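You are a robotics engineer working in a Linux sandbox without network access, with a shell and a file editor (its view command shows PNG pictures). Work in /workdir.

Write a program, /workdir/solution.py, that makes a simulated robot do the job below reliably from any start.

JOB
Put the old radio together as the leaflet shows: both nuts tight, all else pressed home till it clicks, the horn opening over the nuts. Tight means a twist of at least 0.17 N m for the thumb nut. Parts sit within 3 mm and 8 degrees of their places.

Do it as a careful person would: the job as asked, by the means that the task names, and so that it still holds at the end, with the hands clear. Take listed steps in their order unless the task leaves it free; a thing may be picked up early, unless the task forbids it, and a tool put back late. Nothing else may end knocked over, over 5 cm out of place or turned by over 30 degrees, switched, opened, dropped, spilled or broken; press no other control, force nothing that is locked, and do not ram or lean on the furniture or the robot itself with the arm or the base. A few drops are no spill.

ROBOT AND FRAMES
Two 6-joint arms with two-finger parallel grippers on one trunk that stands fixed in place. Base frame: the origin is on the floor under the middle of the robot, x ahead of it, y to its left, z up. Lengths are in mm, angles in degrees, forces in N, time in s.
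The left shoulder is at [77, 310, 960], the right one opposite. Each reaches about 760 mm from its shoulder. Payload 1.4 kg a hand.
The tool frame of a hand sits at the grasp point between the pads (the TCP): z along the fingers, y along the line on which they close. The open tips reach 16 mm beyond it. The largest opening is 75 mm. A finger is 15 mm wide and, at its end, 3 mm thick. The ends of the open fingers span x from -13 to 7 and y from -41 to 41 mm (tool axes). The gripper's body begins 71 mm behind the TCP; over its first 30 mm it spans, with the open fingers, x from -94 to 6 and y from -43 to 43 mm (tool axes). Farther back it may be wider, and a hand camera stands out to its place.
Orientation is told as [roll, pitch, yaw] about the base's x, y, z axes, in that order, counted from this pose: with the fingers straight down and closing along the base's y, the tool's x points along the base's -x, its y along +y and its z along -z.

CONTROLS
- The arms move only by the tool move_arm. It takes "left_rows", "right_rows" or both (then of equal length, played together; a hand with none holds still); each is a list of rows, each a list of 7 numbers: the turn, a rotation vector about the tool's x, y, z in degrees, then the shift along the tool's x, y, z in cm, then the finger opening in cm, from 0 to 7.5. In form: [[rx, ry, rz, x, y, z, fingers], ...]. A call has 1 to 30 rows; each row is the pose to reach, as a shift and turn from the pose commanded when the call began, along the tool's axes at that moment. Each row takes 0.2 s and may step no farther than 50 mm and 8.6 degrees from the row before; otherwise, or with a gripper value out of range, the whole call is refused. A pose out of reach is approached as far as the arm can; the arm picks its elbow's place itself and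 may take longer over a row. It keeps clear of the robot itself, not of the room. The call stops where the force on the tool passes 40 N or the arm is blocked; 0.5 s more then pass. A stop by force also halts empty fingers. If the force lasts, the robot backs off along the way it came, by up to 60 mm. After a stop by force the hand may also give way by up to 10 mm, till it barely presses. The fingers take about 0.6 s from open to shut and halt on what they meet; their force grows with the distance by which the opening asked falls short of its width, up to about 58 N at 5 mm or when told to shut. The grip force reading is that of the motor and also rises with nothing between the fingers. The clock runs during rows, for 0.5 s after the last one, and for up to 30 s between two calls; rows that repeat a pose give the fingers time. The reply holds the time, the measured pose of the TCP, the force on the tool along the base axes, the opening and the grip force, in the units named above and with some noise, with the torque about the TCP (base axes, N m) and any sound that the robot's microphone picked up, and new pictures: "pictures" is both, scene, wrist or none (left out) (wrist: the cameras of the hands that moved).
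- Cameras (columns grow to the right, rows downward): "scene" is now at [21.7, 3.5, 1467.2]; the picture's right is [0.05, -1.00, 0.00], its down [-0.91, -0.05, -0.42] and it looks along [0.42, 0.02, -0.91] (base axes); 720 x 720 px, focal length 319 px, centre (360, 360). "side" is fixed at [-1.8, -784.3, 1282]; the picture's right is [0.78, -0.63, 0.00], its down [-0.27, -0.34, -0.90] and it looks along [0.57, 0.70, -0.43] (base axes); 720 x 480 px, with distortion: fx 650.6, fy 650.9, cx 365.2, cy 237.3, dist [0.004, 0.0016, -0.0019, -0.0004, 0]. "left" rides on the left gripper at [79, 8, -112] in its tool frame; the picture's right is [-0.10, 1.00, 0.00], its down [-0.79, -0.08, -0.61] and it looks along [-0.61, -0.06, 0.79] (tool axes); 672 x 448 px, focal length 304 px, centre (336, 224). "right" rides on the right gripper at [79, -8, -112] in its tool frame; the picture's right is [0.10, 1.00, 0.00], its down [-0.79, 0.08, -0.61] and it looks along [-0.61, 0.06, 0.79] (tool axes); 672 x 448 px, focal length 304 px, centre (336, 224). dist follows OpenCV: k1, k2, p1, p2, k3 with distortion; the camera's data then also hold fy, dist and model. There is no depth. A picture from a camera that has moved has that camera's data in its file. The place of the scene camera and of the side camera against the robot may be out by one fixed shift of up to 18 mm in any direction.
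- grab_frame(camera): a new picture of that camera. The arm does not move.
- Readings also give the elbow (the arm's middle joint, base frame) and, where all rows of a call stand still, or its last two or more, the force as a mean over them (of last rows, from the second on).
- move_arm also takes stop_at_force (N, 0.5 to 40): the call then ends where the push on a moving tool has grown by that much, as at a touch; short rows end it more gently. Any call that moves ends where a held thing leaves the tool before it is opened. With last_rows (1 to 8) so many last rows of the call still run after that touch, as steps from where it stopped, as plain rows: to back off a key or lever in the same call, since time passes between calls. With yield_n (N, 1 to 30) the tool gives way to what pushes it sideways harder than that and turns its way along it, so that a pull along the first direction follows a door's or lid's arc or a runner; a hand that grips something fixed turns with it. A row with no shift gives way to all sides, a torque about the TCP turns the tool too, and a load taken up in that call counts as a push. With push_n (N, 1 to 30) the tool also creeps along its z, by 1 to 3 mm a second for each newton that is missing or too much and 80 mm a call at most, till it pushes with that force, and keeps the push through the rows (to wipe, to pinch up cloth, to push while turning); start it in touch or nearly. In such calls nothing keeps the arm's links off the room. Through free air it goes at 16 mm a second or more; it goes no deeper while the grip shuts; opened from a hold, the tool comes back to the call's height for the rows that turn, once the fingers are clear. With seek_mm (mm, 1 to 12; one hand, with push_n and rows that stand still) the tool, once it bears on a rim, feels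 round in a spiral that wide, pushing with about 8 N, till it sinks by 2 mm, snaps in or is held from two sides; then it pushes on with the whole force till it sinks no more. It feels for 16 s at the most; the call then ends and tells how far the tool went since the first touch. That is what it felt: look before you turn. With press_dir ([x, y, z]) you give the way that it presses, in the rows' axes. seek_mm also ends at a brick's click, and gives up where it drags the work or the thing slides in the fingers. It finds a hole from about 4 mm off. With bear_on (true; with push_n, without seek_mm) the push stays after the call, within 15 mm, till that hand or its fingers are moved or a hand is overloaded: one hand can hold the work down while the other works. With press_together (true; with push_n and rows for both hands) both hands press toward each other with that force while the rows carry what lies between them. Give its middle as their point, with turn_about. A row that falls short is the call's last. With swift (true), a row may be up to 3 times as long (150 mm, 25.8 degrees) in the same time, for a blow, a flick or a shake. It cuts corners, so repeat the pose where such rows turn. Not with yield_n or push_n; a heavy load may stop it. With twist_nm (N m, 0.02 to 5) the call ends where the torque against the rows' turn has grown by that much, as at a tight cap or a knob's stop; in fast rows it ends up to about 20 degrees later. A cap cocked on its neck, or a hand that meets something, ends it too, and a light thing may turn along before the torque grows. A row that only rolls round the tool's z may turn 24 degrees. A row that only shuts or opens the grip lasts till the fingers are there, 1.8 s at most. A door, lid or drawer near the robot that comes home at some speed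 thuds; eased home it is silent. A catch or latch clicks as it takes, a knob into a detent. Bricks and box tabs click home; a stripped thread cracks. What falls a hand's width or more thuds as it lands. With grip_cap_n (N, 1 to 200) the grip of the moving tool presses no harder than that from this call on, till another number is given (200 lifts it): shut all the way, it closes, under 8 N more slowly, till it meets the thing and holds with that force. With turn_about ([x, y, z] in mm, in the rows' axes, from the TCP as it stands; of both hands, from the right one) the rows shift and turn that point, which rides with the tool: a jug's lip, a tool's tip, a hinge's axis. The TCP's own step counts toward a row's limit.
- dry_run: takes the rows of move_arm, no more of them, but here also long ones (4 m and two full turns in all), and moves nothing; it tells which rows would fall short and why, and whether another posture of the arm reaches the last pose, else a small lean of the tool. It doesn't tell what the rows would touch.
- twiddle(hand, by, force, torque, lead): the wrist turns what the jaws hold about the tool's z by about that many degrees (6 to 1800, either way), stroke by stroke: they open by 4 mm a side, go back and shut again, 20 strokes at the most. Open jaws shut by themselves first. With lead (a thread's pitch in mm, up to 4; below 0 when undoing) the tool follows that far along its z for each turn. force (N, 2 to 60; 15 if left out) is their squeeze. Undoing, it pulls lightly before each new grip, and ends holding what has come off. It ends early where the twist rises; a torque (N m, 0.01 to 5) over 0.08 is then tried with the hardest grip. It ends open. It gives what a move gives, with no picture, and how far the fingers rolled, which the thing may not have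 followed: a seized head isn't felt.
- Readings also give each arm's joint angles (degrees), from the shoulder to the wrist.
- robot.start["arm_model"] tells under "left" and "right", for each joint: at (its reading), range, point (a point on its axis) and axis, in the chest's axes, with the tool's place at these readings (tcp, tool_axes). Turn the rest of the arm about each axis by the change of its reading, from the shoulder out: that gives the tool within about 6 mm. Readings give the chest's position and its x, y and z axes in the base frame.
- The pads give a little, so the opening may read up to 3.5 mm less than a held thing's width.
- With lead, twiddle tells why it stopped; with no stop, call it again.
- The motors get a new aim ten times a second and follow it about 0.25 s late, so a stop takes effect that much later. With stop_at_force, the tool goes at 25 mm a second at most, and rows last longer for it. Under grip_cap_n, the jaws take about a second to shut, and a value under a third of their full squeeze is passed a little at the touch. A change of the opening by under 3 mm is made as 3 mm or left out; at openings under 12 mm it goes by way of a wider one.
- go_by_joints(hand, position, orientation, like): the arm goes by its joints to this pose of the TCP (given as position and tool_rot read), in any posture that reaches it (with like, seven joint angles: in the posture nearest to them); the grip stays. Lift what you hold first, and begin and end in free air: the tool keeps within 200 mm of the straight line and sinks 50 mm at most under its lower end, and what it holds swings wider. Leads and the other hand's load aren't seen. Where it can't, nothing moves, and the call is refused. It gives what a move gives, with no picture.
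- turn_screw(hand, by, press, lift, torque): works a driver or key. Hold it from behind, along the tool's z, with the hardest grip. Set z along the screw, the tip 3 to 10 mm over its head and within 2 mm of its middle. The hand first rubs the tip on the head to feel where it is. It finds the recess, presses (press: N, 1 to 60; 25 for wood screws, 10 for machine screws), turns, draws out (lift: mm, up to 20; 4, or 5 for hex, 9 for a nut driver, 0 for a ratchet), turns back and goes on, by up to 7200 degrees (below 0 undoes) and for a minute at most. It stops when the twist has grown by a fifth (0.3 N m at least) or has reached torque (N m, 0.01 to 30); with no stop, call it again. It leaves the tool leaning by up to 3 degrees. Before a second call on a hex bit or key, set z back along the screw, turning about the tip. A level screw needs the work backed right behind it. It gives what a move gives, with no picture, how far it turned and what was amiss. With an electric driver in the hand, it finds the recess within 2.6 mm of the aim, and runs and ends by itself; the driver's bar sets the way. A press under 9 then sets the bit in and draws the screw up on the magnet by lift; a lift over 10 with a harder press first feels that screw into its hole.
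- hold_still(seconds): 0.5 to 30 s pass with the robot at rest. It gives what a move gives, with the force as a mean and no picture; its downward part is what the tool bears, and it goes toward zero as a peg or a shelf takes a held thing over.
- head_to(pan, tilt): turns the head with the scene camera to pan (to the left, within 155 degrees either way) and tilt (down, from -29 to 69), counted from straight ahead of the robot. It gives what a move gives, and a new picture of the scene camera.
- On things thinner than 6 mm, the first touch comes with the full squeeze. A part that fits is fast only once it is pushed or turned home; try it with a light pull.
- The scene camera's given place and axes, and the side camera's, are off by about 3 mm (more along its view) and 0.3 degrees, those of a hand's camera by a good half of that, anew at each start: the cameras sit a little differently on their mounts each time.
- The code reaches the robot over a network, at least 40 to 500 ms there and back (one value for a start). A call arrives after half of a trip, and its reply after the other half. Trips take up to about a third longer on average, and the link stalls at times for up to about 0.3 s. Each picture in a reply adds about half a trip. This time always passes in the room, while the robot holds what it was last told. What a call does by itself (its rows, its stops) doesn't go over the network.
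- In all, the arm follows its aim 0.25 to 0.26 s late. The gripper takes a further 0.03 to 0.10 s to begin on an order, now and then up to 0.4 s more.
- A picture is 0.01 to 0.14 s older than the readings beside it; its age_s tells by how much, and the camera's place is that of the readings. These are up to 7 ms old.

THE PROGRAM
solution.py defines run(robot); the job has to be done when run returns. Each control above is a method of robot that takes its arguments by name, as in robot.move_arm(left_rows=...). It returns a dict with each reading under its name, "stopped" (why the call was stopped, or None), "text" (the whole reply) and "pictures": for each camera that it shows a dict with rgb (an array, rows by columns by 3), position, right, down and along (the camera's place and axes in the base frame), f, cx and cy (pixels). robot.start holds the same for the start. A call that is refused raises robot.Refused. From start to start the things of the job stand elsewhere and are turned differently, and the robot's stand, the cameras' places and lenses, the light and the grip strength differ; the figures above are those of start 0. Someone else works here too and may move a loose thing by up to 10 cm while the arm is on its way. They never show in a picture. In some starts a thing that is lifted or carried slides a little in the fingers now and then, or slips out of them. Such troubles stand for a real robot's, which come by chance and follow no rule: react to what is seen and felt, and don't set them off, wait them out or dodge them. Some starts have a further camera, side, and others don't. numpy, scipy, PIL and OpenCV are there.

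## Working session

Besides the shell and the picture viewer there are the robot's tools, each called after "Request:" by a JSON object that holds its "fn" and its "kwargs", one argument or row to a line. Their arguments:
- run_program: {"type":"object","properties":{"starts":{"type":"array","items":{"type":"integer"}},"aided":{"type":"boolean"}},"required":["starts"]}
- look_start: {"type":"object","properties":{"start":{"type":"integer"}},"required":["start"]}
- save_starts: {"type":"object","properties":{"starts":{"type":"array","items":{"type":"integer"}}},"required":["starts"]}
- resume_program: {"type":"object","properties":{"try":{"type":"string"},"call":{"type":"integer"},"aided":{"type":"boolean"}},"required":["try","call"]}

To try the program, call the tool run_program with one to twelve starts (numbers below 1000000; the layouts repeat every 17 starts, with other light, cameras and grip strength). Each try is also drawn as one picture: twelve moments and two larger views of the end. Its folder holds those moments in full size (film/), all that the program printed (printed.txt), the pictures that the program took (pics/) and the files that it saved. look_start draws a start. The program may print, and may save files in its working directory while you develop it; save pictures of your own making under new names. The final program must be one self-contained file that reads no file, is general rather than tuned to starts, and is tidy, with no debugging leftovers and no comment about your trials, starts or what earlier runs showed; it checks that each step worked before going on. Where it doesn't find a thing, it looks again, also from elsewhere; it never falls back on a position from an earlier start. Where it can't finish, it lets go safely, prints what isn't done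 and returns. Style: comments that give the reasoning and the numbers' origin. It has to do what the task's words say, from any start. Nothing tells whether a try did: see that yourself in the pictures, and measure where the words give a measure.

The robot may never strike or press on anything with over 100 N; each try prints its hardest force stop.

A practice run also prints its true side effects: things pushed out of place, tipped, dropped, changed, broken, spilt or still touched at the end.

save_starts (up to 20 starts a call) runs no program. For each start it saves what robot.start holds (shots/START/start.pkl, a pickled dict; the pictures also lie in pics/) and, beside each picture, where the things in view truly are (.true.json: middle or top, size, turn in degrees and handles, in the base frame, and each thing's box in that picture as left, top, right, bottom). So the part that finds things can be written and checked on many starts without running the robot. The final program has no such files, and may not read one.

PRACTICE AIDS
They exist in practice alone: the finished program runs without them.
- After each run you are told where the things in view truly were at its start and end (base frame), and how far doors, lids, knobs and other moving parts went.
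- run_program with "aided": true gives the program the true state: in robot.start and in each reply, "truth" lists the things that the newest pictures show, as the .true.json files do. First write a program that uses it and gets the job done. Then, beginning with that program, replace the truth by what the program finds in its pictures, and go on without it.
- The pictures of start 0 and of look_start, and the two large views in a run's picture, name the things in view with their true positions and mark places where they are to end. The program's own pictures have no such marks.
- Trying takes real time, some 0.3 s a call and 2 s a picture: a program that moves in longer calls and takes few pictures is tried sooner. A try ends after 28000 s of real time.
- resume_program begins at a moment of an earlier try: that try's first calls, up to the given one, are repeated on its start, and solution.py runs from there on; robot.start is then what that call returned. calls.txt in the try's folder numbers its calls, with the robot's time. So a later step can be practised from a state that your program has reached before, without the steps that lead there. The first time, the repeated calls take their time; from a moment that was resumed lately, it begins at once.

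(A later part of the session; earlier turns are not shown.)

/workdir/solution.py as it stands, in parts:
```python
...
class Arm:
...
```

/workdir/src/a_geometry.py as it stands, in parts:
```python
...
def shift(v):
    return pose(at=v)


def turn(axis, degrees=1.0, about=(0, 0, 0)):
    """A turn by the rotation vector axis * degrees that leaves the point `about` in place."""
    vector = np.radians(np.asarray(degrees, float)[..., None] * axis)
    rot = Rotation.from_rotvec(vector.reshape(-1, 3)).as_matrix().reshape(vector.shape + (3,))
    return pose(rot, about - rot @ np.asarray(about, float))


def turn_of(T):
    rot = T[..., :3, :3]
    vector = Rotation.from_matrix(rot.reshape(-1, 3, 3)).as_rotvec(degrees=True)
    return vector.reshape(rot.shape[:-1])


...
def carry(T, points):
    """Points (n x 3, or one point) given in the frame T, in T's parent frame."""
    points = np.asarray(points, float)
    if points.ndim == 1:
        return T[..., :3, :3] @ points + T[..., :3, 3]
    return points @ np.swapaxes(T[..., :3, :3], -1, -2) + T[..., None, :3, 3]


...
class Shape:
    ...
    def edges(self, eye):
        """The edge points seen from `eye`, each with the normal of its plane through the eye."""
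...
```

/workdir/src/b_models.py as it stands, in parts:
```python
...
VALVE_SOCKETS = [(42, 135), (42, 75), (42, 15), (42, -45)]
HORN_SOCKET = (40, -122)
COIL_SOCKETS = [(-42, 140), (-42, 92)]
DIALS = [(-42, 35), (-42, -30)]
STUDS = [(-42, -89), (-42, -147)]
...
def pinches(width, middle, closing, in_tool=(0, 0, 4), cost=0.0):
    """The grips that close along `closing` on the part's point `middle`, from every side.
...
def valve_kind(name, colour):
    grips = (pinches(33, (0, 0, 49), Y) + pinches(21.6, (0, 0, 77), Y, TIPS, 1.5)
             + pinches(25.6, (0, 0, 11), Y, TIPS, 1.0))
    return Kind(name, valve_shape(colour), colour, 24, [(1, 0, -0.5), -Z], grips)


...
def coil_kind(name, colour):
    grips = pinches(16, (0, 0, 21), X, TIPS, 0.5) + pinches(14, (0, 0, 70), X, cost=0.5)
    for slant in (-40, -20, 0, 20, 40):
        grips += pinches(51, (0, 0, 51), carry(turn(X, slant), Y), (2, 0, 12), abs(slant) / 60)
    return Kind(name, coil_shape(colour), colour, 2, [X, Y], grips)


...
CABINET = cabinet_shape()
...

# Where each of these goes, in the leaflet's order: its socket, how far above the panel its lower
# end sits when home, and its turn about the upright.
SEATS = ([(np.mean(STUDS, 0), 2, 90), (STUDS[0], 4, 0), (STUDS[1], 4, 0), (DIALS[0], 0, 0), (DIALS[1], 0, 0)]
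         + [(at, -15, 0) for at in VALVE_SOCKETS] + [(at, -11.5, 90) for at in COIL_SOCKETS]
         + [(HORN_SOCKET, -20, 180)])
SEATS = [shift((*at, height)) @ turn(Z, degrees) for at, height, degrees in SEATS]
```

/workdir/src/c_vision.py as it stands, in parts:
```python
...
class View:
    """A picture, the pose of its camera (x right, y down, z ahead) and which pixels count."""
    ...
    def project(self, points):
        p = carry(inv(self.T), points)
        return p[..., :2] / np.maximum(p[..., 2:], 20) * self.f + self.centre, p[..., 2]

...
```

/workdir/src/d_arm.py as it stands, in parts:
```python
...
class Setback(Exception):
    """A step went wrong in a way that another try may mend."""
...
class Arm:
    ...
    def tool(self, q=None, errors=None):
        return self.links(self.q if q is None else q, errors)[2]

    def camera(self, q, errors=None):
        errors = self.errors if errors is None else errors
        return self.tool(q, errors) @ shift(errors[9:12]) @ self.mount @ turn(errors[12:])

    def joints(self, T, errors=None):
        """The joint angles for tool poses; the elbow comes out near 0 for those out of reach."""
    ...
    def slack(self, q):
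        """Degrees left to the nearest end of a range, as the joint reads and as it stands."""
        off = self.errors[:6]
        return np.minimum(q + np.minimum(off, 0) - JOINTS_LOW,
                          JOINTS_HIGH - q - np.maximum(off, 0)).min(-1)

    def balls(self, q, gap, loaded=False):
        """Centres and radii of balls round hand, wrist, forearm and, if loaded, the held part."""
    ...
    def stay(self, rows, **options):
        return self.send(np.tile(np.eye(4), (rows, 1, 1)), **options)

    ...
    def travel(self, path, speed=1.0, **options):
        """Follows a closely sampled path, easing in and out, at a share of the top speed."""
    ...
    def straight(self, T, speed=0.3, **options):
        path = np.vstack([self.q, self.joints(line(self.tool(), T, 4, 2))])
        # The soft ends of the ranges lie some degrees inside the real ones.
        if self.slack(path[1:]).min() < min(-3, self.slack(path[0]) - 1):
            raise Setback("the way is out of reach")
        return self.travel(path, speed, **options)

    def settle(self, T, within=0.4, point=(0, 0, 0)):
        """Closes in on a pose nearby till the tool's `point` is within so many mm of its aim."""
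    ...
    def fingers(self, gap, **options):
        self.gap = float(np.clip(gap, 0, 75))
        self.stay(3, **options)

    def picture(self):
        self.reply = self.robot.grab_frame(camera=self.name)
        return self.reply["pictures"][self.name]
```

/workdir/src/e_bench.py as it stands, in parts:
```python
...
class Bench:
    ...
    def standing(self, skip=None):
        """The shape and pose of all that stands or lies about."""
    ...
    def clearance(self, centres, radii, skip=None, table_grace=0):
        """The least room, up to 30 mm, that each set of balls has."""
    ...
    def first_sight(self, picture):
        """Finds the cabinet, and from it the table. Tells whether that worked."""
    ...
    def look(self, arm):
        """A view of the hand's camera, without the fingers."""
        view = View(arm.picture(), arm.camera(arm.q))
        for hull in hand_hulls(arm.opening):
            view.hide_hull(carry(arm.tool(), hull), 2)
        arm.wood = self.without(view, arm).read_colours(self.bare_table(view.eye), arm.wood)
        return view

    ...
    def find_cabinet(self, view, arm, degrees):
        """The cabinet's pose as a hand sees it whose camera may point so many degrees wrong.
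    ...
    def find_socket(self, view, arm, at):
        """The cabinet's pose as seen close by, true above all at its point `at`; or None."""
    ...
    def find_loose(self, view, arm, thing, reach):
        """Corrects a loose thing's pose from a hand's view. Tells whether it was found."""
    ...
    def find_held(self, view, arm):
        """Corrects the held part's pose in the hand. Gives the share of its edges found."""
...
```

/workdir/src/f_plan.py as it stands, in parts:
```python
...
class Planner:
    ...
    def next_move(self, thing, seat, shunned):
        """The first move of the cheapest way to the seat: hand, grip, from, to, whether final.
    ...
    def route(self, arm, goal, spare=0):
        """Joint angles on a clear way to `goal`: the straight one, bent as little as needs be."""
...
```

```bash
cd /workdir; python - <<'EOF'
s=open('src/b_models.py').read()
s=s.replace("[(1, 0, -0.5), -Z], grips)","[(1, 0, -0.5), -Z], grips, 2)")
s=s.replace('''    for slant in (-40, -20, 0, 20, 40):
''','''    grips += pinches(32, (0, 0, 18), Y, (2, 0, 12), 0.5)
    for slant in (-40, -20, 0, 20, 40):
''')
a=s.index("# Where each of these goes")
s=s[:a]+'''# Where each of these goes, in the leaflet's order: its socket, how far above the panel its lower
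# end sits when home and when it first meets rim or pin, and its turn about the upright.
SEATS = ([(np.mean(STUDS, 0), 2, 13, 90)] + [(at, 4, 13, 0) for at in STUDS]
         + [(at, 0, 13, 0) for at in DIALS] + [(at, -15, 0, 0) for at in VALVE_SOCKETS]
         + [(at, -11.5, 0, 90) for at in COIL_SOCKETS] + [(HORN_SOCKET, -20, 0, 180)])
DEPTHS = [meets - home for _, home, meets, _ in SEATS]
SEATS = [shift((*at, home)) @ turn(Z, degrees) for at, home, _, degrees in SEATS]
'''
open('src/b_models.py','w').write(s)
EOF
cat > src/g_work.py <<'EOF'


# ---------------------------------------------------------------------------------------------
# The work.
# ---------------------------------------------------------------------------------------------

class Worker:
    def __init__(self, robot):
        self.robot, self.bench = robot, Bench()
        self.arms = [Arm(robot, "left"), Arm(robot, "right")]
        self.planner = Planner(self.bench, self.arms)

    # ----- Getting ready

    def get_ready(self):
        for arm in self.arms:
            # The hands start high above the table and only draw farther off.
            arm.travel(np.linspace(arm.q, arm.parked, 30))
        for pan, tilt in [(0, 56), (0, 45), (15, 62), (-15, 62)]:
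            picture = self.robot.head_to(pan=pan, tilt=tilt)["pictures"]["scene"]
            if self.bench.first_sight(picture):
                break
        else:
            raise Setback("the cabinet is not to be seen")
        self.bench.survey(picture)
        TRACE("survey", self.bench, picture)
        for arm in self.arms:
            arm.errors[8] = self.bench.table - 740
            self.calibrate(arm)

    def calibration_views(self, arm):
        """Joint angles, well clear of everything, at which the hand's camera sees the cabinet."""
        yaw, tilt, lean, aside, far = self.planner.random.uniform(
            (-110, -50, -30, -80, 210), (110, 30, 30, 80, 340), (2500, 5)).T
        tools = turn(Z, yaw) @ turn(Y, tilt) @ turn(X, lean) @ FINGERS_DOWN
        # The cabinet is to show below the picture's middle, where the fingers do not hide it.
        sight = carry(tools, carry(turn(Y, -20), Z))
        tools[:, :3, 3] = (self.bench.cabinet[:3, 3] + np.outer(aside, Y) - sight * far[:, None]
                           - carry(tools, arm.mount[:3, 3]))
        q = arm.joints(tools[sight[:, 2] < -0.5])
        q = q[arm.slack(q) > 10]
        centres, radii = arm.balls(q, 75)
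        return q[self.bench.clearance(centres, radii + 25) > 25]

    def calibrate(self, arm):
        """Finds the joints' offsets and the camera's seat from views of the cabinet."""
        bench, views, sightings = self.bench, self.calibration_views(arm), []
        # The task's figures: joints up to 6 degrees off, the head camera up to 18 mm, a hand's
        # camera about 2 mm and 0.2 degrees. Play and sag blur each view by 0.15 degrees, 0.7 mm.
        spread, start = np.repeat([3.0, 12, 2, 0.2], (6, 3, 3, 3)), arm.errors.copy()
        blur = np.diag(np.repeat([0.15, 0.7], 3) ** 2)

        def miss(errors, q, camera):
            off = inv(arm.camera(q, errors)) @ camera
            return np.concatenate([turn_of(off), off[..., :3, 3]], -1)

        def misses(errors):
            return np.concatenate([(errors - start) / spread] + [
                root @ miss(errors, q, camera) for q, camera, root in sightings])

        unsure = np.diag(spread ** 2)
        for _ in range(16):
            slopes = np.stack([miss(arm.errors + 0.1 * step, views, arm.camera(views)) / 0.1
                               for step in np.eye(15)], -1)
            doubts = slopes @ unsure @ np.swapaxes(slopes, 1, 2)
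            # The view that tells the most is next, if it is not far to go.
            k = np.argmax(np.linalg.slogdet(doubts + blur)[1] - np.abs(views - arm.q).max(1) / 60)
            goal, views = views[k], views[np.abs(views - views[k]).max(1) > 12]
            degrees = np.clip(2 * np.sqrt(np.diag(doubts[k])[:3].max()), 0.6, 4.5)
            self.go(arm, goal, spare=5 * degrees)
            view = bench.look(arm)
            T, found, weight = bench.find_cabinet(view, arm, degrees)
            TRACE("calibration", view, CABINET, T, found, degrees)
            if found > 0.7:
                root = np.linalg.inv(np.linalg.cholesky(np.linalg.inv(weight) + blur))
                sightings.append((arm.q, bench.cabinet @ inv(T) @ view.T, root))
                solution = least_squares(misses, arm.errors, loss="soft_l1", f_scale=2)
                arm.errors, unsure = solution.x, np.linalg.inv(solution.jac.T @ solution.jac)
                TRACE("errors", arm, solution.fun[15:])
            if len(sightings) == 7:
                return
        if len(sightings) < 4:
            raise Setback(f"the {arm.name} hand's camera does not find the cabinet")

    # ----- Moving

    def go(self, arm, goal, spare=0):
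        """Takes the arm through free air to these joint angles, with the other out of the way."""
        for other in self.arms:
            if other is not arm:
                self.park(other)
        if not arm.travel(self.planner.route(arm, goal, spare)):
            raise Setback("the arm met something on its way")

    def park(self, arm):
        if np.abs(arm.q - arm.parked).max() > 3:
            arm.travel(self.planner.route(arm, arm.parked))

    def survey(self):
        for arm in self.arms:
            self.park(arm)
        picture = self.robot.grab_frame(camera="scene")["pictures"]["scene"]
        self.bench.survey(picture)
        TRACE("survey", self.bench, picture)

    # ----- Taking and laying down

    def take(self, arm, thing, grip, start):
        """Picks a thing up. Tells False if it lies otherwise than planned, so as to plan anew."""
        bench, kind = self.bench, thing.kind
        width, planned = kind.widths[grip], start @ kind.grips[grip]
        thing.T, arm.gap = start, width + ROOM
        self.go(arm, arm.joints(planned @ shift(-STAND_OFF * Z)))
        if not bench.find_loose(bench.look(arm), arm, thing, 20):
            thing.T = None
            raise Setback("it is not where it was")
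        aim = thing.T @ kind.grips[grip]
        off = inv(planned) @ aim
        TRACE("take", thing, off)
        if np.linalg.norm(off[:3, 3]) > 10 or np.linalg.norm(turn_of(off)) > 12:
            return False
        arm.straight(aim @ shift(-0.6 * STAND_OFF * Z), 0.4)
        if not arm.straight(aim):
            raise Setback("the fingers met something")
        if bench.find_loose(bench.look(arm), arm, thing, 4):
            arm.settle(thing.T @ kind.grips[grip], 1.0)
        arm.fingers(0)
        TRACE("gripped", arm, thing, width, inv(arm.tool()) @ thing.T @ kind.grips[grip])
        if not -5 < arm.opening - width < 3:
            raise Setback("the fingers did not close on it as they should")
        # The pads bring it to their middle and square to them; the rest of the miss remains.
        off = inv(arm.tool()) @ thing.T @ kind.grips[grip]
        arm.grip = shift(off[:3, 3] * (1, 0, 1)) @ turn(Y, turn_of(off)[1]) @ inv(kind.grips[grip])
        arm.held, thing.T = thing, None
        arm.straight(shift(LIFT * Z) @ arm.tool(), 0.4)
        return True

    def check_hold(self, arm, view):
        if self.bench.find_held(view, arm) < 0.3 and arm.opening < 8:
            arm.held = None
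            raise Setback("it slipped out of the fingers")

    def lay_down(self, arm, end):
        thing = arm.held
        self.go(arm, arm.joints(shift(LIFT * Z) @ end @ inv(arm.grip)))
        self.check_hold(arm, self.bench.look(arm))
        arm.straight(end @ inv(arm.grip), 0.25)
        self.let_go(arm, ROOM)
        thing.T = end
        arm.straight(arm.tool() @ shift(-STAND_OFF * Z), 0.4)

    def let_go(self, arm, room):
        arm.fingers(arm.opening + 2 + room)
        arm.held = None

    # ----- Fitting

    def line_up(self, arm, seat, height):
        """Brings the held part to this height over its seat. Gives the seat as the hand saw it."""
        bench, spin = self.bench, inv(self.bench.cabinet) @ seat
        self.go(arm, arm.joints(shift((height + 10) * Z) @ seat @ inv(arm.grip)))
        for _ in range(3):
            view = bench.look(arm)
            self.check_hold(arm, view)
            cabinet = bench.find_socket(view, arm, spin[:3, 3])
            if cabinet is not None:
                seat = cabinet @ spin
            aim = shift(height * Z) @ seat @ inv(arm.grip)
            miss = carry(aim, arm.grip[:3, 3]) - carry(arm.tool(), arm.grip[:3, 3])
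            TRACE("line up", arm, miss, inv(bench.cabinet @ spin) @ seat)
            arm.settle(aim, 0.3, arm.grip[:3, 3])
            if np.linalg.norm(miss) < 1.5:
                break
        return seat

    def press(self, arm, force, rows, **options):
        down = arm.tool()[:3, :3].T @ -Z
        arm.stay(rows, push_n=force, press_dir=down.tolist(), **options)
        arm.lead = np.zeros(6)

    def height(self, arm, seat):
        """How far the held part is from its seat, in the base's axes."""
        return (arm.tool() @ arm.grip)[:3, 3] - seat[:3, 3]
EOF
cat > src/z_debug.py <<'EOF'


import os, pickle, time
np.set_printoptions(precision=1, suppress=True, linewidth=200)
_LOG = open("log.txt", "a")
_N = [0]


def say(*a):
    print("%6.1f" % (time.time() - _T0[0]), *a, file=_LOG, flush=True)


_T0 = [time.time()]


def _six(T):
    return "%s %s" % (T[:3, 3], turn_of(T))


def _overlay(view, items, name, text="", pad=25, size=(420, 320), flip=True):
    im = np.clip(view.rgb, 0, 255).astype(np.uint8)
    im[view.free == 0] = im[view.free == 0] * .75 + (0, 0, 40)
    uv = np.vstack([view.project(carry(T, s.edges(carry(inv(T), view.eye))[0]))[0] for s, T in items] + [np.zeros((0, 2))])
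    wh = np.array(im.shape[1::-1])
    uv = uv[((uv >= 0) & (uv < wh)).all(1)]
    lo, hi = (np.zeros(2, int), wh) if len(uv) == 0 else (np.clip(uv.min(0) - pad, 0, wh - 20).astype(int), (uv.max(0) + pad).astype(int))
    im = im[lo[1]:hi[1], lo[0]:hi[0]]
    k = min(size[0] / im.shape[1], size[1] / im.shape[0])
    im = cv2.resize(im, None, fx=k, fy=k, interpolation=cv2.INTER_CUBIC)
    for a in np.round((uv - lo + .5) * k - .5).astype(int):
        if 0 <= a[0] < im.shape[1] and 0 <= a[1] < im.shape[0]:
            im[a[1]:a[1] + 1 + (k > 2), a[0]:a[0] + 1 + (k > 2)] = (0, 255, 255)
    im = np.ascontiguousarray(im[::-1, ::-1] if flip else im)
    _N[0] += 1
    cv2.putText(im, "%d %s %s" % (_N[0], name, text), (3, 13), 0, .45, (255, 255, 0), 1, cv2.LINE_AA)
    os.makedirs("o", exist_ok=True)
    cv2.imwrite("o/%04d_%s.jpg" % (_N[0], name), im[:, :, ::-1], [1, 92])
    return "#%d" % _N[0]


def TRACE(what, *a):
    if what in ("socket", "loose", "held", "calibration", "seated"):
        text = " ".join("%.2f" % x for x in a[3:])
        say("  ", what, _overlay(a[0], [a[1:3]], what, text), text, a[2][:3, 3], "z", np.round(a[2][:3, 2], 2).tolist())
    elif what == "survey":
        view = View(a[1])
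        view.T = a[0].head_error @ view.T
        say(what, _overlay(view, a[0].standing(), what, size=(1100, 500), flip=False), "cabinet", _six(a[0].cabinet),
            [t.kind.name for t in a[0].things if t.T is None and t.place is None])
    elif what == "errors":
        say("  ", what, a[0].name, a[0].errors, "rms %.2f" % np.sqrt(np.mean(a[1] ** 2)))
    elif what == "plan":
        G = a[0].kind.grips[a[2]]
        say("PLAN", a[0].kind.name, "LR"[a[1]], "grip", a[2], "at", G[:3, 3], "z", np.round(G[:3, 2], 2).tolist(), "cost %.1f take %.1f put %.1f" % a[3:6], "final" if a[6] else "spare")
    else:
        say(" ", what, *[_six(x) if isinstance(x, np.ndarray) and x.shape == (4, 4) else "%s gap %.1f" % (x.name, x.opening) if isinstance(x, Arm)
                         else x.kind.name if isinstance(x, Thing) else "%.2f" % x if isinstance(x, float) else x for x in a])


class Spy:
    """Logs every call and keeps the pictures' data."""

    def __init__(self, robot):
        self.robot, self.start, self.Refused, self.n, self.last = robot, robot.start, robot.Refused, 0, robot.start
        self.calls = open("replies.txt", "a")

    def __getattr__(self, name):
        def call(**kw):
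            r = self.last = getattr(self.robot, name)(**kw)
            self.n += 1
            opts = {k: (len(v) if k.endswith("rows") and isinstance(v, list) else np.round(v, 2).tolist() if isinstance(v, list) else v) for k, v in kw.items()}
            print("=== %d %s %s\n%s" % (self.n, name, opts, r["text"]), file=self.calls, flush=True)
            if r.get("stopped"):
                say("  call", self.n, "STOPPED", r["stopped"])
            return r
        return call


def keep_state(w, name):
    state = dict(bench={k: v for k, v in vars(w.bench).items() if k != "things"}, things=[(t.T, t.place) for t in w.bench.things],
                 arms=[dict(errors=a.errors, gap=a.gap, lead=a.lead, wood=a.wood, grip=a.grip, held=w.bench.things.index(a.held) if a.held else None) for a in w.arms])
    pickle.dump(state, open("state_%s.pkl" % name, "wb"))
    say("STATE", name, "call", w.robot.n)


def load_state(w, path):
    state = pickle.load(open(path, "rb"))
    vars(w.bench).update(state["bench"])
    for t, (T, place) in zip(w.bench.things, state["things"]):
        t.T, t.place = T, place
    for a, s in zip(w.arms, state["arms"]):
        vars(a).update(s, held=None if s["held"] is None else w.bench.things[s["held"]])
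EOF
cat > dev/x1.py <<'EOF'


def readings(w, arm, seat, tag):
    r = arm.reply
    say("   ", tag, "h", w.height(arm, seat), "F", r[arm.name + "_ft_force"], "T", r[arm.name + "_wrist_torque"], "gap", arm.opening, "call", w.robot.n,
        {k: v for k, v in r.items() if v and not k.startswith(("left", "right", "chest", "head")) and k not in ("text", "pictures", "truth", "t")})


def run(robot):
    w = Worker(Spy(robot))
    w.get_ready()
    keep_state(w, "ready")
    b = w.bench
    for n in (0, 3, 4, 5, 9):
        thing = b.things[n]
        try:
            for k in range(6):
                m = w.planner.next_move(thing, b.cabinet @ SEATS[n], 0)
                if m is None:
                    say("no plan")
                    break
                hand, grip, start, end, final = m
                arm = w.arms[hand]
                if not w.take(arm, thing, grip, start):
                    continue
                if not final:
                    w.lay_down(arm, end)
                    continue
                seat = w.line_up(arm, end, DEPTHS[n] + 3)
                keep_state(w, "lined%d" % n)
                readings(w, arm, seat, "lined")
                for force in (4, 10, 20, 30):
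                    w.press(arm, force, 10)
                    readings(w, arm, seat, "pressed %d" % force)
                view = b.look(arm)
                b.find_held(view, arm)
                b.find_socket(view, arm, SEATS[n][:3, 3])
                readings(w, arm, seat, "looked")
                place = inv(b.cabinet) @ arm.tool() @ arm.grip
                w.let_go(arm, RELEASE)
                arm.straight(arm.tool() @ shift(-30 * Z))
                view = b.look(arm)
                T, found, _ = view.fit(thing.kind.shape, b.cabinet @ place, seat, (2, 2, 2, 2, 2, 4), (3, 3, 2, 2, 1, 1, 1))
                TRACE("seated", view, thing.kind.shape, T, found)
                cab = b.find_socket(view, arm, SEATS[n][:3, 3])
                if cab is not None:
                    TRACE("rel", inv(cab @ SEATS[n]) @ T)
                thing.place = place
                break
        except Setback as e:
            say("SETBACK", e)
            break
    for arm in w.arms:
        w.park(arm)
EOF
cat > dev/build.sh <<'EOF'
#!/bin/bash
# build.sh [experiment file]  : debug build;   build.sh final : tidy build
cd /workdir
if [ "$1" = final ]; then cat src/[a-y]_*.py | grep -v '^ *TRACE(' > solution.py
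else cat src/[a-y]_*.py src/z_debug.py $1 > solution.py; fi
python -m py_compile solution.py && rm -rf __pycache__ && wc -l solution.py
EOF
chmod +x dev/build.sh; dev/build.sh dev/x1.py
cat > dev/t12.py <<'EOF'
exec(open('/workdir/dev/lib.py').read())
def TRACE(*a): pass
B=pickle.load(open('dev/benches.pkl','rb'))
class R: start=None
for d in list(B)[:6]:
    w=Worker(R);b=w.bench;b.cabinet,b.table,b.wall,b.rim,Ts=B[d]
    for th,T in zip(b.things,Ts): th.T=T
    for a in w.arms:
        a.errors[8]=b.table-740;t0=time.time();V=w.calibration_views(a);t1=time.time()
        Arm.q=a.parked;a.gap=75
        for v in V[:3]:
            p=w.planner.route(a,v,20);Arm.q=v
        print(d[-8:],a.name,len(V),V.std(0),'%.1f %.1f'%(t1-t0,time.time()-t1))
EOF
python dev/t12.py
```

```text
1719 solution.py
_start10 left 346 [11.07 11.86 19.18 14.97 18.59 52.58] 0.5 0.0
_start10 right 314 [10.87 11.33 18.59 14.84 17.62 52.14] 0.0 0.0
_start15 left 437 [11.99 12.59 19.96 15.79 19.14 54.72] 0.0 0.0
_start15 right 251 [10.33 10.67 17.89 13.83 16.88 50.96] 0.0 0.0
_start17 left 164 [ 9.18  8.88 15.91 12.81 16.41 49.68] 0.0 0.0
_start17 right 256 [10.14 10.57 17.85 14.37 16.67 53.76] 0.0 0.0
_start18 left 291 [10.69 11.12 18.51 14.76 18.32 52.02] 0.0 0.0
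_start18 right 393 [10.44 12.73 20.26 16.12 16.43 50.84] 0.0 0.0
_start19 left 413 [11.58 12.38 20.02 15.84 18.85 53.95] 0.0 0.0
_start19 right 301 [10.73 11.18 18.47 14.52 17.35 51.74] 0.0 0.0
_start20 left 312 [10.8  11.48 18.95 15.03 18.53 52.26] 0.0 0.0
_start20 right 380 [10.59 12.6  20.29 16.03 16.86 51.17] 0.0 0.0
```

```bash
cd /workdir; sed -i '/arm.errors\[8\] = self.bench.table - 740/d' src/g_work.py; dev/build.sh dev/x1.py; wc -l src/*
```

```text
1718 solution.py
  270 src/a_geometry.py
  187 src/b_models.py
  203 src/c_vision.py
  221 src/d_arm.py
  282 src/e_bench.py
  227 src/f_plan.py
  182 src/g_work.py
   92 src/z_debug.py
 1664 total
```

Request:
{"fn": "run_program", "kwargs": {
  "starts": [5,8]
}}

```text
start 5: the program crashed; ended at 20 s after 5 calls; force stops 0; side effects: none; picture: runs/008_start5/film.png
truly, at the start (base frame, mm): radio cabinet middle [535.0, -90.0, 779.0], turned -90.0 degrees; brass link middle [439.0, -372.0, 749.0], turned 122.0 degrees; thumb nut middle [392.0, -255.0, 748.0], turned 103.0 degrees; thumb nut middle [361.0, -300.0, 748.0], turned 97.0 degrees; radio knob middle [362.0, -489.0, 751.0], turned 42.0 degrees; radio knob middle [463.0, -532.0, 751.0], turned -4.0 degrees; radio valve middle [592.0, 156.0, 757.0], turned 19.0 degrees; radio valve middle [586.0, 292.0, 757.0], turned -124.0 degrees; radio valve middle [376.0, -118.0, 757.0], turned -69.0 degrees; radio valve middle [370.0, 341.0, 757.0], turned -2.0 degrees; tuning coil middle [476.0, 341.0, 748.0], turned -175.0 degrees; tuning coil middle [383.0, 23.0, 748.0], turned -158.0 degrees; speaker horn middle [571.0, -371.0, 841.0], turned -104.0 degrees; coil holder middle [420.0, 195.0, 750.0], turned -90.0 degrees
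truly, at the end (base frame, mm): radio cabinet middle [535.0, -90.0, 779.0], turned -90.0 degrees; brass link middle [439.0, -372.0, 749.0], turned 122.0 degrees; thumb nut middle [392.0, -255.0, 748.0], turned 103.0 degrees; thumb nut middle [361.0, -300.0, 748.0], turned 97.0 degrees; radio knob middle [362.0, -489.0, 751.0], turned 42.0 degrees; radio knob middle [463.0, -532.0, 751.0], turned -4.0 degrees; radio valve middle [592.0, 156.0, 757.0], turned 19.0 degrees; radio valve middle [586.0, 292.0, 757.0], turned -124.0 degrees; radio valve middle [376.0, -118.0, 757.0], turned -69.0 degrees; radio valve middle [370.0, 341.0, 757.0], turned -2.0 degrees; tuning coil middle [476.0, 341.0, 748.0], turned -175.0 degrees; tuning coil middle [383.0, 23.0, 748.0], turned -158.0 degrees; speaker horn middle [571.0, -371.0, 841.0], turned -104.0 degrees; coil holder middle [420.0, 195.0, 750.0], turned -90.0 degrees; radio leaflet middle [757.0, 145.0, 873.0], turned -92.0 degrees; latch leaflet middle [759.0, -320.0, 873.0], turned 90.0 degrees
Traceback (most recent call last):
  File "solution.py", line 1675, in run
    w.get_ready()
    ~~~~~~~~~~~^^
  File "solution.py", line 1418, in get_ready
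    self.calibrate(arm)
    ~~~~~~~~~~~~~~^^^^^
  File "solution.py", line 1460, in calibrate
    view = bench.look(arm)
  File "solution.py", line 1059, in look
    view = View(arm.picture(), arm.camera(arm.q))
                                          ^^^^^
  File "solution.py", line 810, in q
    rot = Rotation.from_euler("xyz", self.reply[self.name + "_tool_rot"], degrees=True)
                                     ~~~~~~~~~~^^^^^^^^^^^^^^^^^^^^^^^^^
KeyError: 'left_tool_rot'

start 8: the program crashed; ended at 20 s after 5 calls; force stops 0; side effects: none; picture: runs/008_start8/film.png
truly, at the start (base frame, mm): radio cabinet middle [535.0, 10.0, 779.0], turned -90.0 degrees; brass link middle [373.0, 14.0, 749.0], turned -174.0 degrees; thumb nut middle [449.0, -330.0, 748.0], turned -177.0 degrees; thumb nut middle [363.0, -156.0, 748.0], turned -176.0 degrees; radio knob middle [352.0, -363.0, 751.0], turned 16.0 degrees; radio knob middle [412.0, -158.0, 751.0], turned 87.0 degrees; radio valve middle [424.0, 437.0, 757.0], turned 133.0 degrees; radio valve middle [395.0, -73.0, 757.0], turned -71.0 degrees; radio valve middle [360.0, 121.0, 757.0], turned -69.0 degrees; radio valve middle [571.0, 430.0, 757.0], turned 7.0 degrees; tuning coil middle [573.0, 311.0, 748.0], turned -90.0 degrees; tuning coil middle [340.0, 267.0, 748.0], turned 82.0 degrees; speaker horn middle [560.0, -384.0, 789.0], turned 158.0 degrees; coil holder middle [420.0, 295.0, 750.0], turned -90.0 degrees; radio leaflet middle [759.0, 261.0, 873.0], turned -90.0 degrees
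truly, at the end (base frame, mm): radio cabinet middle [535.0, 10.0, 779.0], turned -90.0 degrees; brass link middle [373.0, 14.0, 749.0], turned -174.0 degrees; thumb nut middle [449.0, -330.0, 748.0], turned -177.0 degrees; thumb nut middle [363.0, -156.0, 748.0], turned -176.0 degrees; radio knob middle [352.0, -363.0, 751.0], turned 16.0 degrees; radio knob middle [412.0, -158.0, 751.0], turned 87.0 degrees; radio valve middle [424.0, 437.0, 757.0], turned 133.0 degrees; radio valve middle [395.0, -73.0, 757.0], turned -71.0 degrees; radio valve middle [360.0, 121.0, 757.0], turned -69.0 degrees; radio valve middle [571.0, 430.0, 757.0], turned 7.0 degrees; tuning coil middle [573.0, 311.0, 748.0], turned -90.0 degrees; tuning coil middle [340.0, 267.0, 748.0], turned 82.0 degrees; speaker horn middle [560.0, -384.0, 789.0], turned 158.0 degrees; coil holder middle [420.0, 295.0, 750.0], turned -90.0 degrees; radio leaflet middle [759.0, 261.0, 873.0], turned -90.0 degrees; latch leaflet middle [759.0, -220.0, 873.0], turned 90.0 degrees
Traceback (most recent call last):
  File "solution.py", line 1675, in run
    w.get_ready()
    ~~~~~~~~~~~^^
  File "solution.py", line 1418, in get_ready
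    self.calibrate(arm)
    ~~~~~~~~~~~~~~^^^^^
  File "solution.py", line 1460, in calibrate
    view = bench.look(arm)
  File "solution.py", line 1059, in look
    view = View(arm.picture(), arm.camera(arm.q))
                                          ^^^^^
  File "solution.py", line 810, in q
    rot = Rotation.from_euler("xyz", self.reply[self.name + "_tool_rot"], degrees=True)
                                     ~~~~~~~~~~^^^^^^^^^^^^^^^^^^^^^^^^^
KeyError: 'left_tool_rot'
```

```bash
cd /workdir; python - <<'EOF'
s=open('src/d_arm.py').read()
s=s.replace('''        self.reply = self.robot.grab_frame(camera=self.name)
        return self.reply["pictures"][self.name]
''','''        picture = self.robot.grab_frame(camera=self.name)["pictures"][self.name]
        TRACE("creep", self, picture)
        return picture
''')
open('src/d_arm.py','w').write(s)
s=open('src/z_debug.py').read()
s=s.replace('''    elif what == "errors":''','''    elif what == "creep":
        D = inv(a[0].camera(a[0].q, np.zeros(15))) @ View(a[1]).T
        say("   creep", np.round(D[:3, 3], 2).tolist(), np.round(turn_of(D), 2).tolist(), "lead", np.round(a[0].lead, 2).tolist())
    elif what == "errors":''')
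open('src/z_debug.py','w').write(s)
EOF
dev/build.sh dev/x1.py; cat runs/008_start5/replies.txt | tail -50
```

```text
1722 solution.py
right_elbow: [71.1, -316.2, 1224.1]
right joints allow a turn about the tool's z of: [120.0, -120.0]
chest position: [0.2, 0.1, 960.0]
chest axes: [[1.0, 0.0, 0.0], [0.0, 1.0, 0.0], [0.0, 0.0, 1.0]]
head pan, tilt: [-7.9, 58.4]
=== 3 head_to {'pan': 0, 'tilt': 56}
t: 7.2
left_position: [210.8, 515.3, 1041.2]
left_tool_rot: [-0.2, -10.3, 55.0]
left_ft_force: [0.6, 0.7, 0.2]
left_wrist_torque: [0.04, 0.07, -0.02]
left_finger_gap: 75.0
left_grasp_force: 0.0
left_joint angles: [-55.1, -0.3, 0.0, 89.9, 80.1, 89.8, -0.1]
left_elbow: [71.1, 315.0, 1224.0]
right_position: [209.0, -515.7, 1038.8]
right_tool_rot: [-0.4, -9.8, -55.2]
right_ft_force: [1.5, -1.8, 0.9]
right_wrist_torque: [-0.02, 0.02, -0.05]
right_finger_gap: 75.0
right_grasp_force: 0.0
right_joint angles: [-55.1, -0.1, 0.0, 90.4, 80.0, 90.4, 0.1]
right_elbow: [71.1, -316.2, 1224.1]
chest position: [0.2, 0.1, 960.0]
chest axes: [[1.0, 0.0, 0.0], [0.0, 1.0, 0.0], [0.0, 0.0, 1.0]]
head pan, tilt: [0.1, 56.0]
=== 4 move_arm {'left_rows': 19}
t: 19.6
left_position: [517.6, 16.7, 932.4]
left_tool_rot: [-21.8, 7.0, 37.4]
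left_ft_force: [2.8, -0.6, 1.8]
left_wrist_torque: [0.04, -0.01, -0.04]
left_finger_gap: 75.0
left_grasp_force: 0.1
left_joint angles: [22.7, 56.5, 0.0, 36.9, 70.5, 73.6, 63.8]
left_elbow: [282.0, 206.9, 1106.0]
right_position: [209.4, -515.3, 1039.2]
right_tool_rot: [-0.4, -9.8, -55.0]
right_ft_force: [0.8, -2.9, 2.1]
right_wrist_torque: [0.01, -0.02, -0.04]
right_finger_gap: 75.0
right_grasp_force: 0.0
right_joint angles: [-55.0, -0.2, 0.0, 90.4, 80.1, 90.4, 0.1]
right_elbow: [71.1, -316.2, 1224.1]
left joints allow a turn about the tool's z of: [10.0, -50.0]
chest position: [0.2, 0.1, 960.0]
chest axes: [[1.0, 0.0, 0.0], [0.0, 1.0, 0.0], [0.0, 0.0, 1.0]]
head pan, tilt: [0.1, 56.0]
=== 5 grab_frame {'camera': 'left'}
taken
```

Request:
{"fn": "run_program", "kwargs": {
  "starts": [5,8],
  "aided": true
}}

```text
start 5: the program crashed; ended at 20 s after 5 calls; force stops 0; side effects: none; picture: runs/009_start5/film.png
truly, at the start (base frame, mm): radio cabinet middle [535.0, -90.0, 779.0], turned -90.0 degrees; brass link middle [439.0, -372.0, 749.0], turned 122.0 degrees; thumb nut middle [392.0, -255.0, 748.0], turned 103.0 degrees; thumb nut middle [361.0, -300.0, 748.0], turned 97.0 degrees; radio knob middle [362.0, -489.0, 751.0], turned 42.0 degrees; radio knob middle [463.0, -532.0, 751.0], turned -4.0 degrees; radio valve middle [592.0, 156.0, 757.0], turned 19.0 degrees; radio valve middle [586.0, 292.0, 757.0], turned -124.0 degrees; radio valve middle [376.0, -118.0, 757.0], turned -69.0 degrees; radio valve middle [370.0, 341.0, 757.0], turned -2.0 degrees; tuning coil middle [476.0, 341.0, 748.0], turned -175.0 degrees; tuning coil middle [383.0, 23.0, 748.0], turned -158.0 degrees; speaker horn middle [571.0, -371.0, 841.0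], turned -104.0 degrees; coil holder middle [420.0, 195.0, 750.0], turned -90.0 degrees
truly, at the end (base frame, mm): radio cabinet middle [535.0, -90.0, 779.0], turned -90.0 degrees; brass link middle [439.0, -372.0, 749.0], turned 122.0 degrees; thumb nut middle [392.0, -255.0, 748.0], turned 103.0 degrees; thumb nut middle [361.0, -300.0, 748.0], turned 97.0 degrees; radio knob middle [362.0, -489.0, 751.0], turned 42.0 degrees; radio knob middle [463.0, -532.0, 751.0], turned -4.0 degrees; radio valve middle [592.0, 156.0, 757.0], turned 19.0 degrees; radio valve middle [586.0, 292.0, 757.0], turned -124.0 degrees; radio valve middle [376.0, -118.0, 757.0], turned -69.0 degrees; radio valve middle [370.0, 341.0, 757.0], turned -2.0 degrees; tuning coil middle [476.0, 341.0, 748.0], turned -175.0 degrees; tuning coil middle [383.0, 23.0, 748.0], turned -158.0 degrees; speaker horn middle [571.0, -371.0, 841.0], turned -104.0 degrees; coil holder middle [420.0, 195.0, 750.0], turned -90.0 degrees; radio leaflet middle [757.0, 145.0, 873.0], turned -92.0 degrees; latch leaflet middle [759.0, -320.0, 873.0], turned 90.0 degrees
Traceback (most recent call last):
  File "solution.py", line 1679, in run
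    w.get_ready()
    ~~~~~~~~~~~^^
  File "solution.py", line 1419, in get_ready
    self.calibrate(arm)
    ~~~~~~~~~~~~~~^^^^^
  File "solution.py", line 1462, in calibrate
    T, found, weight = bench.find_cabinet(view, arm, degrees)
                       ~~~~~~~~~~~~~~~~~~^^^^^^^^^^^^^^^^^^^^
  File "solution.py", line 1090, in find_cabinet
    for spread, reach, grain in [(degrees, 20, 5), (degrees / 4, 8, 2.5)][degrees < 1:]:
                                ~~~~~~~~~~~~~~~~~~~~~~~~~~~~~~~~~~~~~~~~~^^^^^^^^^^^^^^
TypeError: slice indices must be integers or None or have an __index__ method

start 8: the program crashed; ended at 20 s after 5 calls; force stops 0; side effects: none; picture: runs/009_start8/film.png
truly, at the start (base frame, mm): radio cabinet middle [535.0, 10.0, 779.0], turned -90.0 degrees; brass link middle [373.0, 14.0, 749.0], turned -174.0 degrees; thumb nut middle [449.0, -330.0, 748.0], turned -177.0 degrees; thumb nut middle [363.0, -156.0, 748.0], turned -176.0 degrees; radio knob middle [352.0, -363.0, 751.0], turned 16.0 degrees; radio knob middle [412.0, -158.0, 751.0], turned 87.0 degrees; radio valve middle [424.0, 437.0, 757.0], turned 133.0 degrees; radio valve middle [395.0, -73.0, 757.0], turned -71.0 degrees; radio valve middle [360.0, 121.0, 757.0], turned -69.0 degrees; radio valve middle [571.0, 430.0, 757.0], turned 7.0 degrees; tuning coil middle [573.0, 311.0, 748.0], turned -90.0 degrees; tuning coil middle [340.0, 267.0, 748.0], turned 82.0 degrees; speaker horn middle [560.0, -384.0, 789.0], turned 158.0 degrees; coil holder middle [420.0, 295.0, 750.0], turned -90.0 degrees; radio leaflet middle [759.0, 261.0, 873.0], turned -90.0 degrees
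truly, at the end (base frame, mm): radio cabinet middle [535.0, 10.0, 779.0], turned -90.0 degrees; brass link middle [373.0, 14.0, 749.0], turned -174.0 degrees; thumb nut middle [449.0, -330.0, 748.0], turned -177.0 degrees; thumb nut middle [363.0, -156.0, 748.0], turned -176.0 degrees; radio knob middle [352.0, -363.0, 751.0], turned 16.0 degrees; radio knob middle [412.0, -158.0, 751.0], turned 87.0 degrees; radio valve middle [424.0, 437.0, 757.0], turned 133.0 degrees; radio valve middle [395.0, -73.0, 757.0], turned -71.0 degrees; radio valve middle [360.0, 121.0, 757.0], turned -69.0 degrees; radio valve middle [571.0, 430.0, 757.0], turned 7.0 degrees; tuning coil middle [573.0, 311.0, 748.0], turned -90.0 degrees; tuning coil middle [340.0, 267.0, 748.0], turned 82.0 degrees; speaker horn middle [560.0, -384.0, 789.0], turned 158.0 degrees; coil holder middle [420.0, 295.0, 750.0], turned -90.0 degrees; radio leaflet middle [759.0, 261.0, 873.0], turned -90.0 degrees; latch leaflet middle [759.0, -220.0, 873.0], turned 90.0 degrees
Traceback (most recent call last):
  File "solution.py", line 1679, in run
    w.get_ready()
    ~~~~~~~~~~~^^
  File "solution.py", line 1419, in get_ready
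    self.calibrate(arm)
    ~~~~~~~~~~~~~~^^^^^
  File "solution.py", line 1462, in calibrate
    T, found, weight = bench.find_cabinet(view, arm, degrees)
                       ~~~~~~~~~~~~~~~~~~^^^^^^^^^^^^^^^^^^^^
  File "solution.py", line 1090, in find_cabinet
    for spread, reach, grain in [(degrees, 20, 5), (degrees / 4, 8, 2.5)][degrees < 1:]:
                                ~~~~~~~~~~~~~~~~~~~~~~~~~~~~~~~~~~~~~~~~~^^^^^^^^^^^^^^
TypeError: slice indices must be integers or None or have an __index__ method
```

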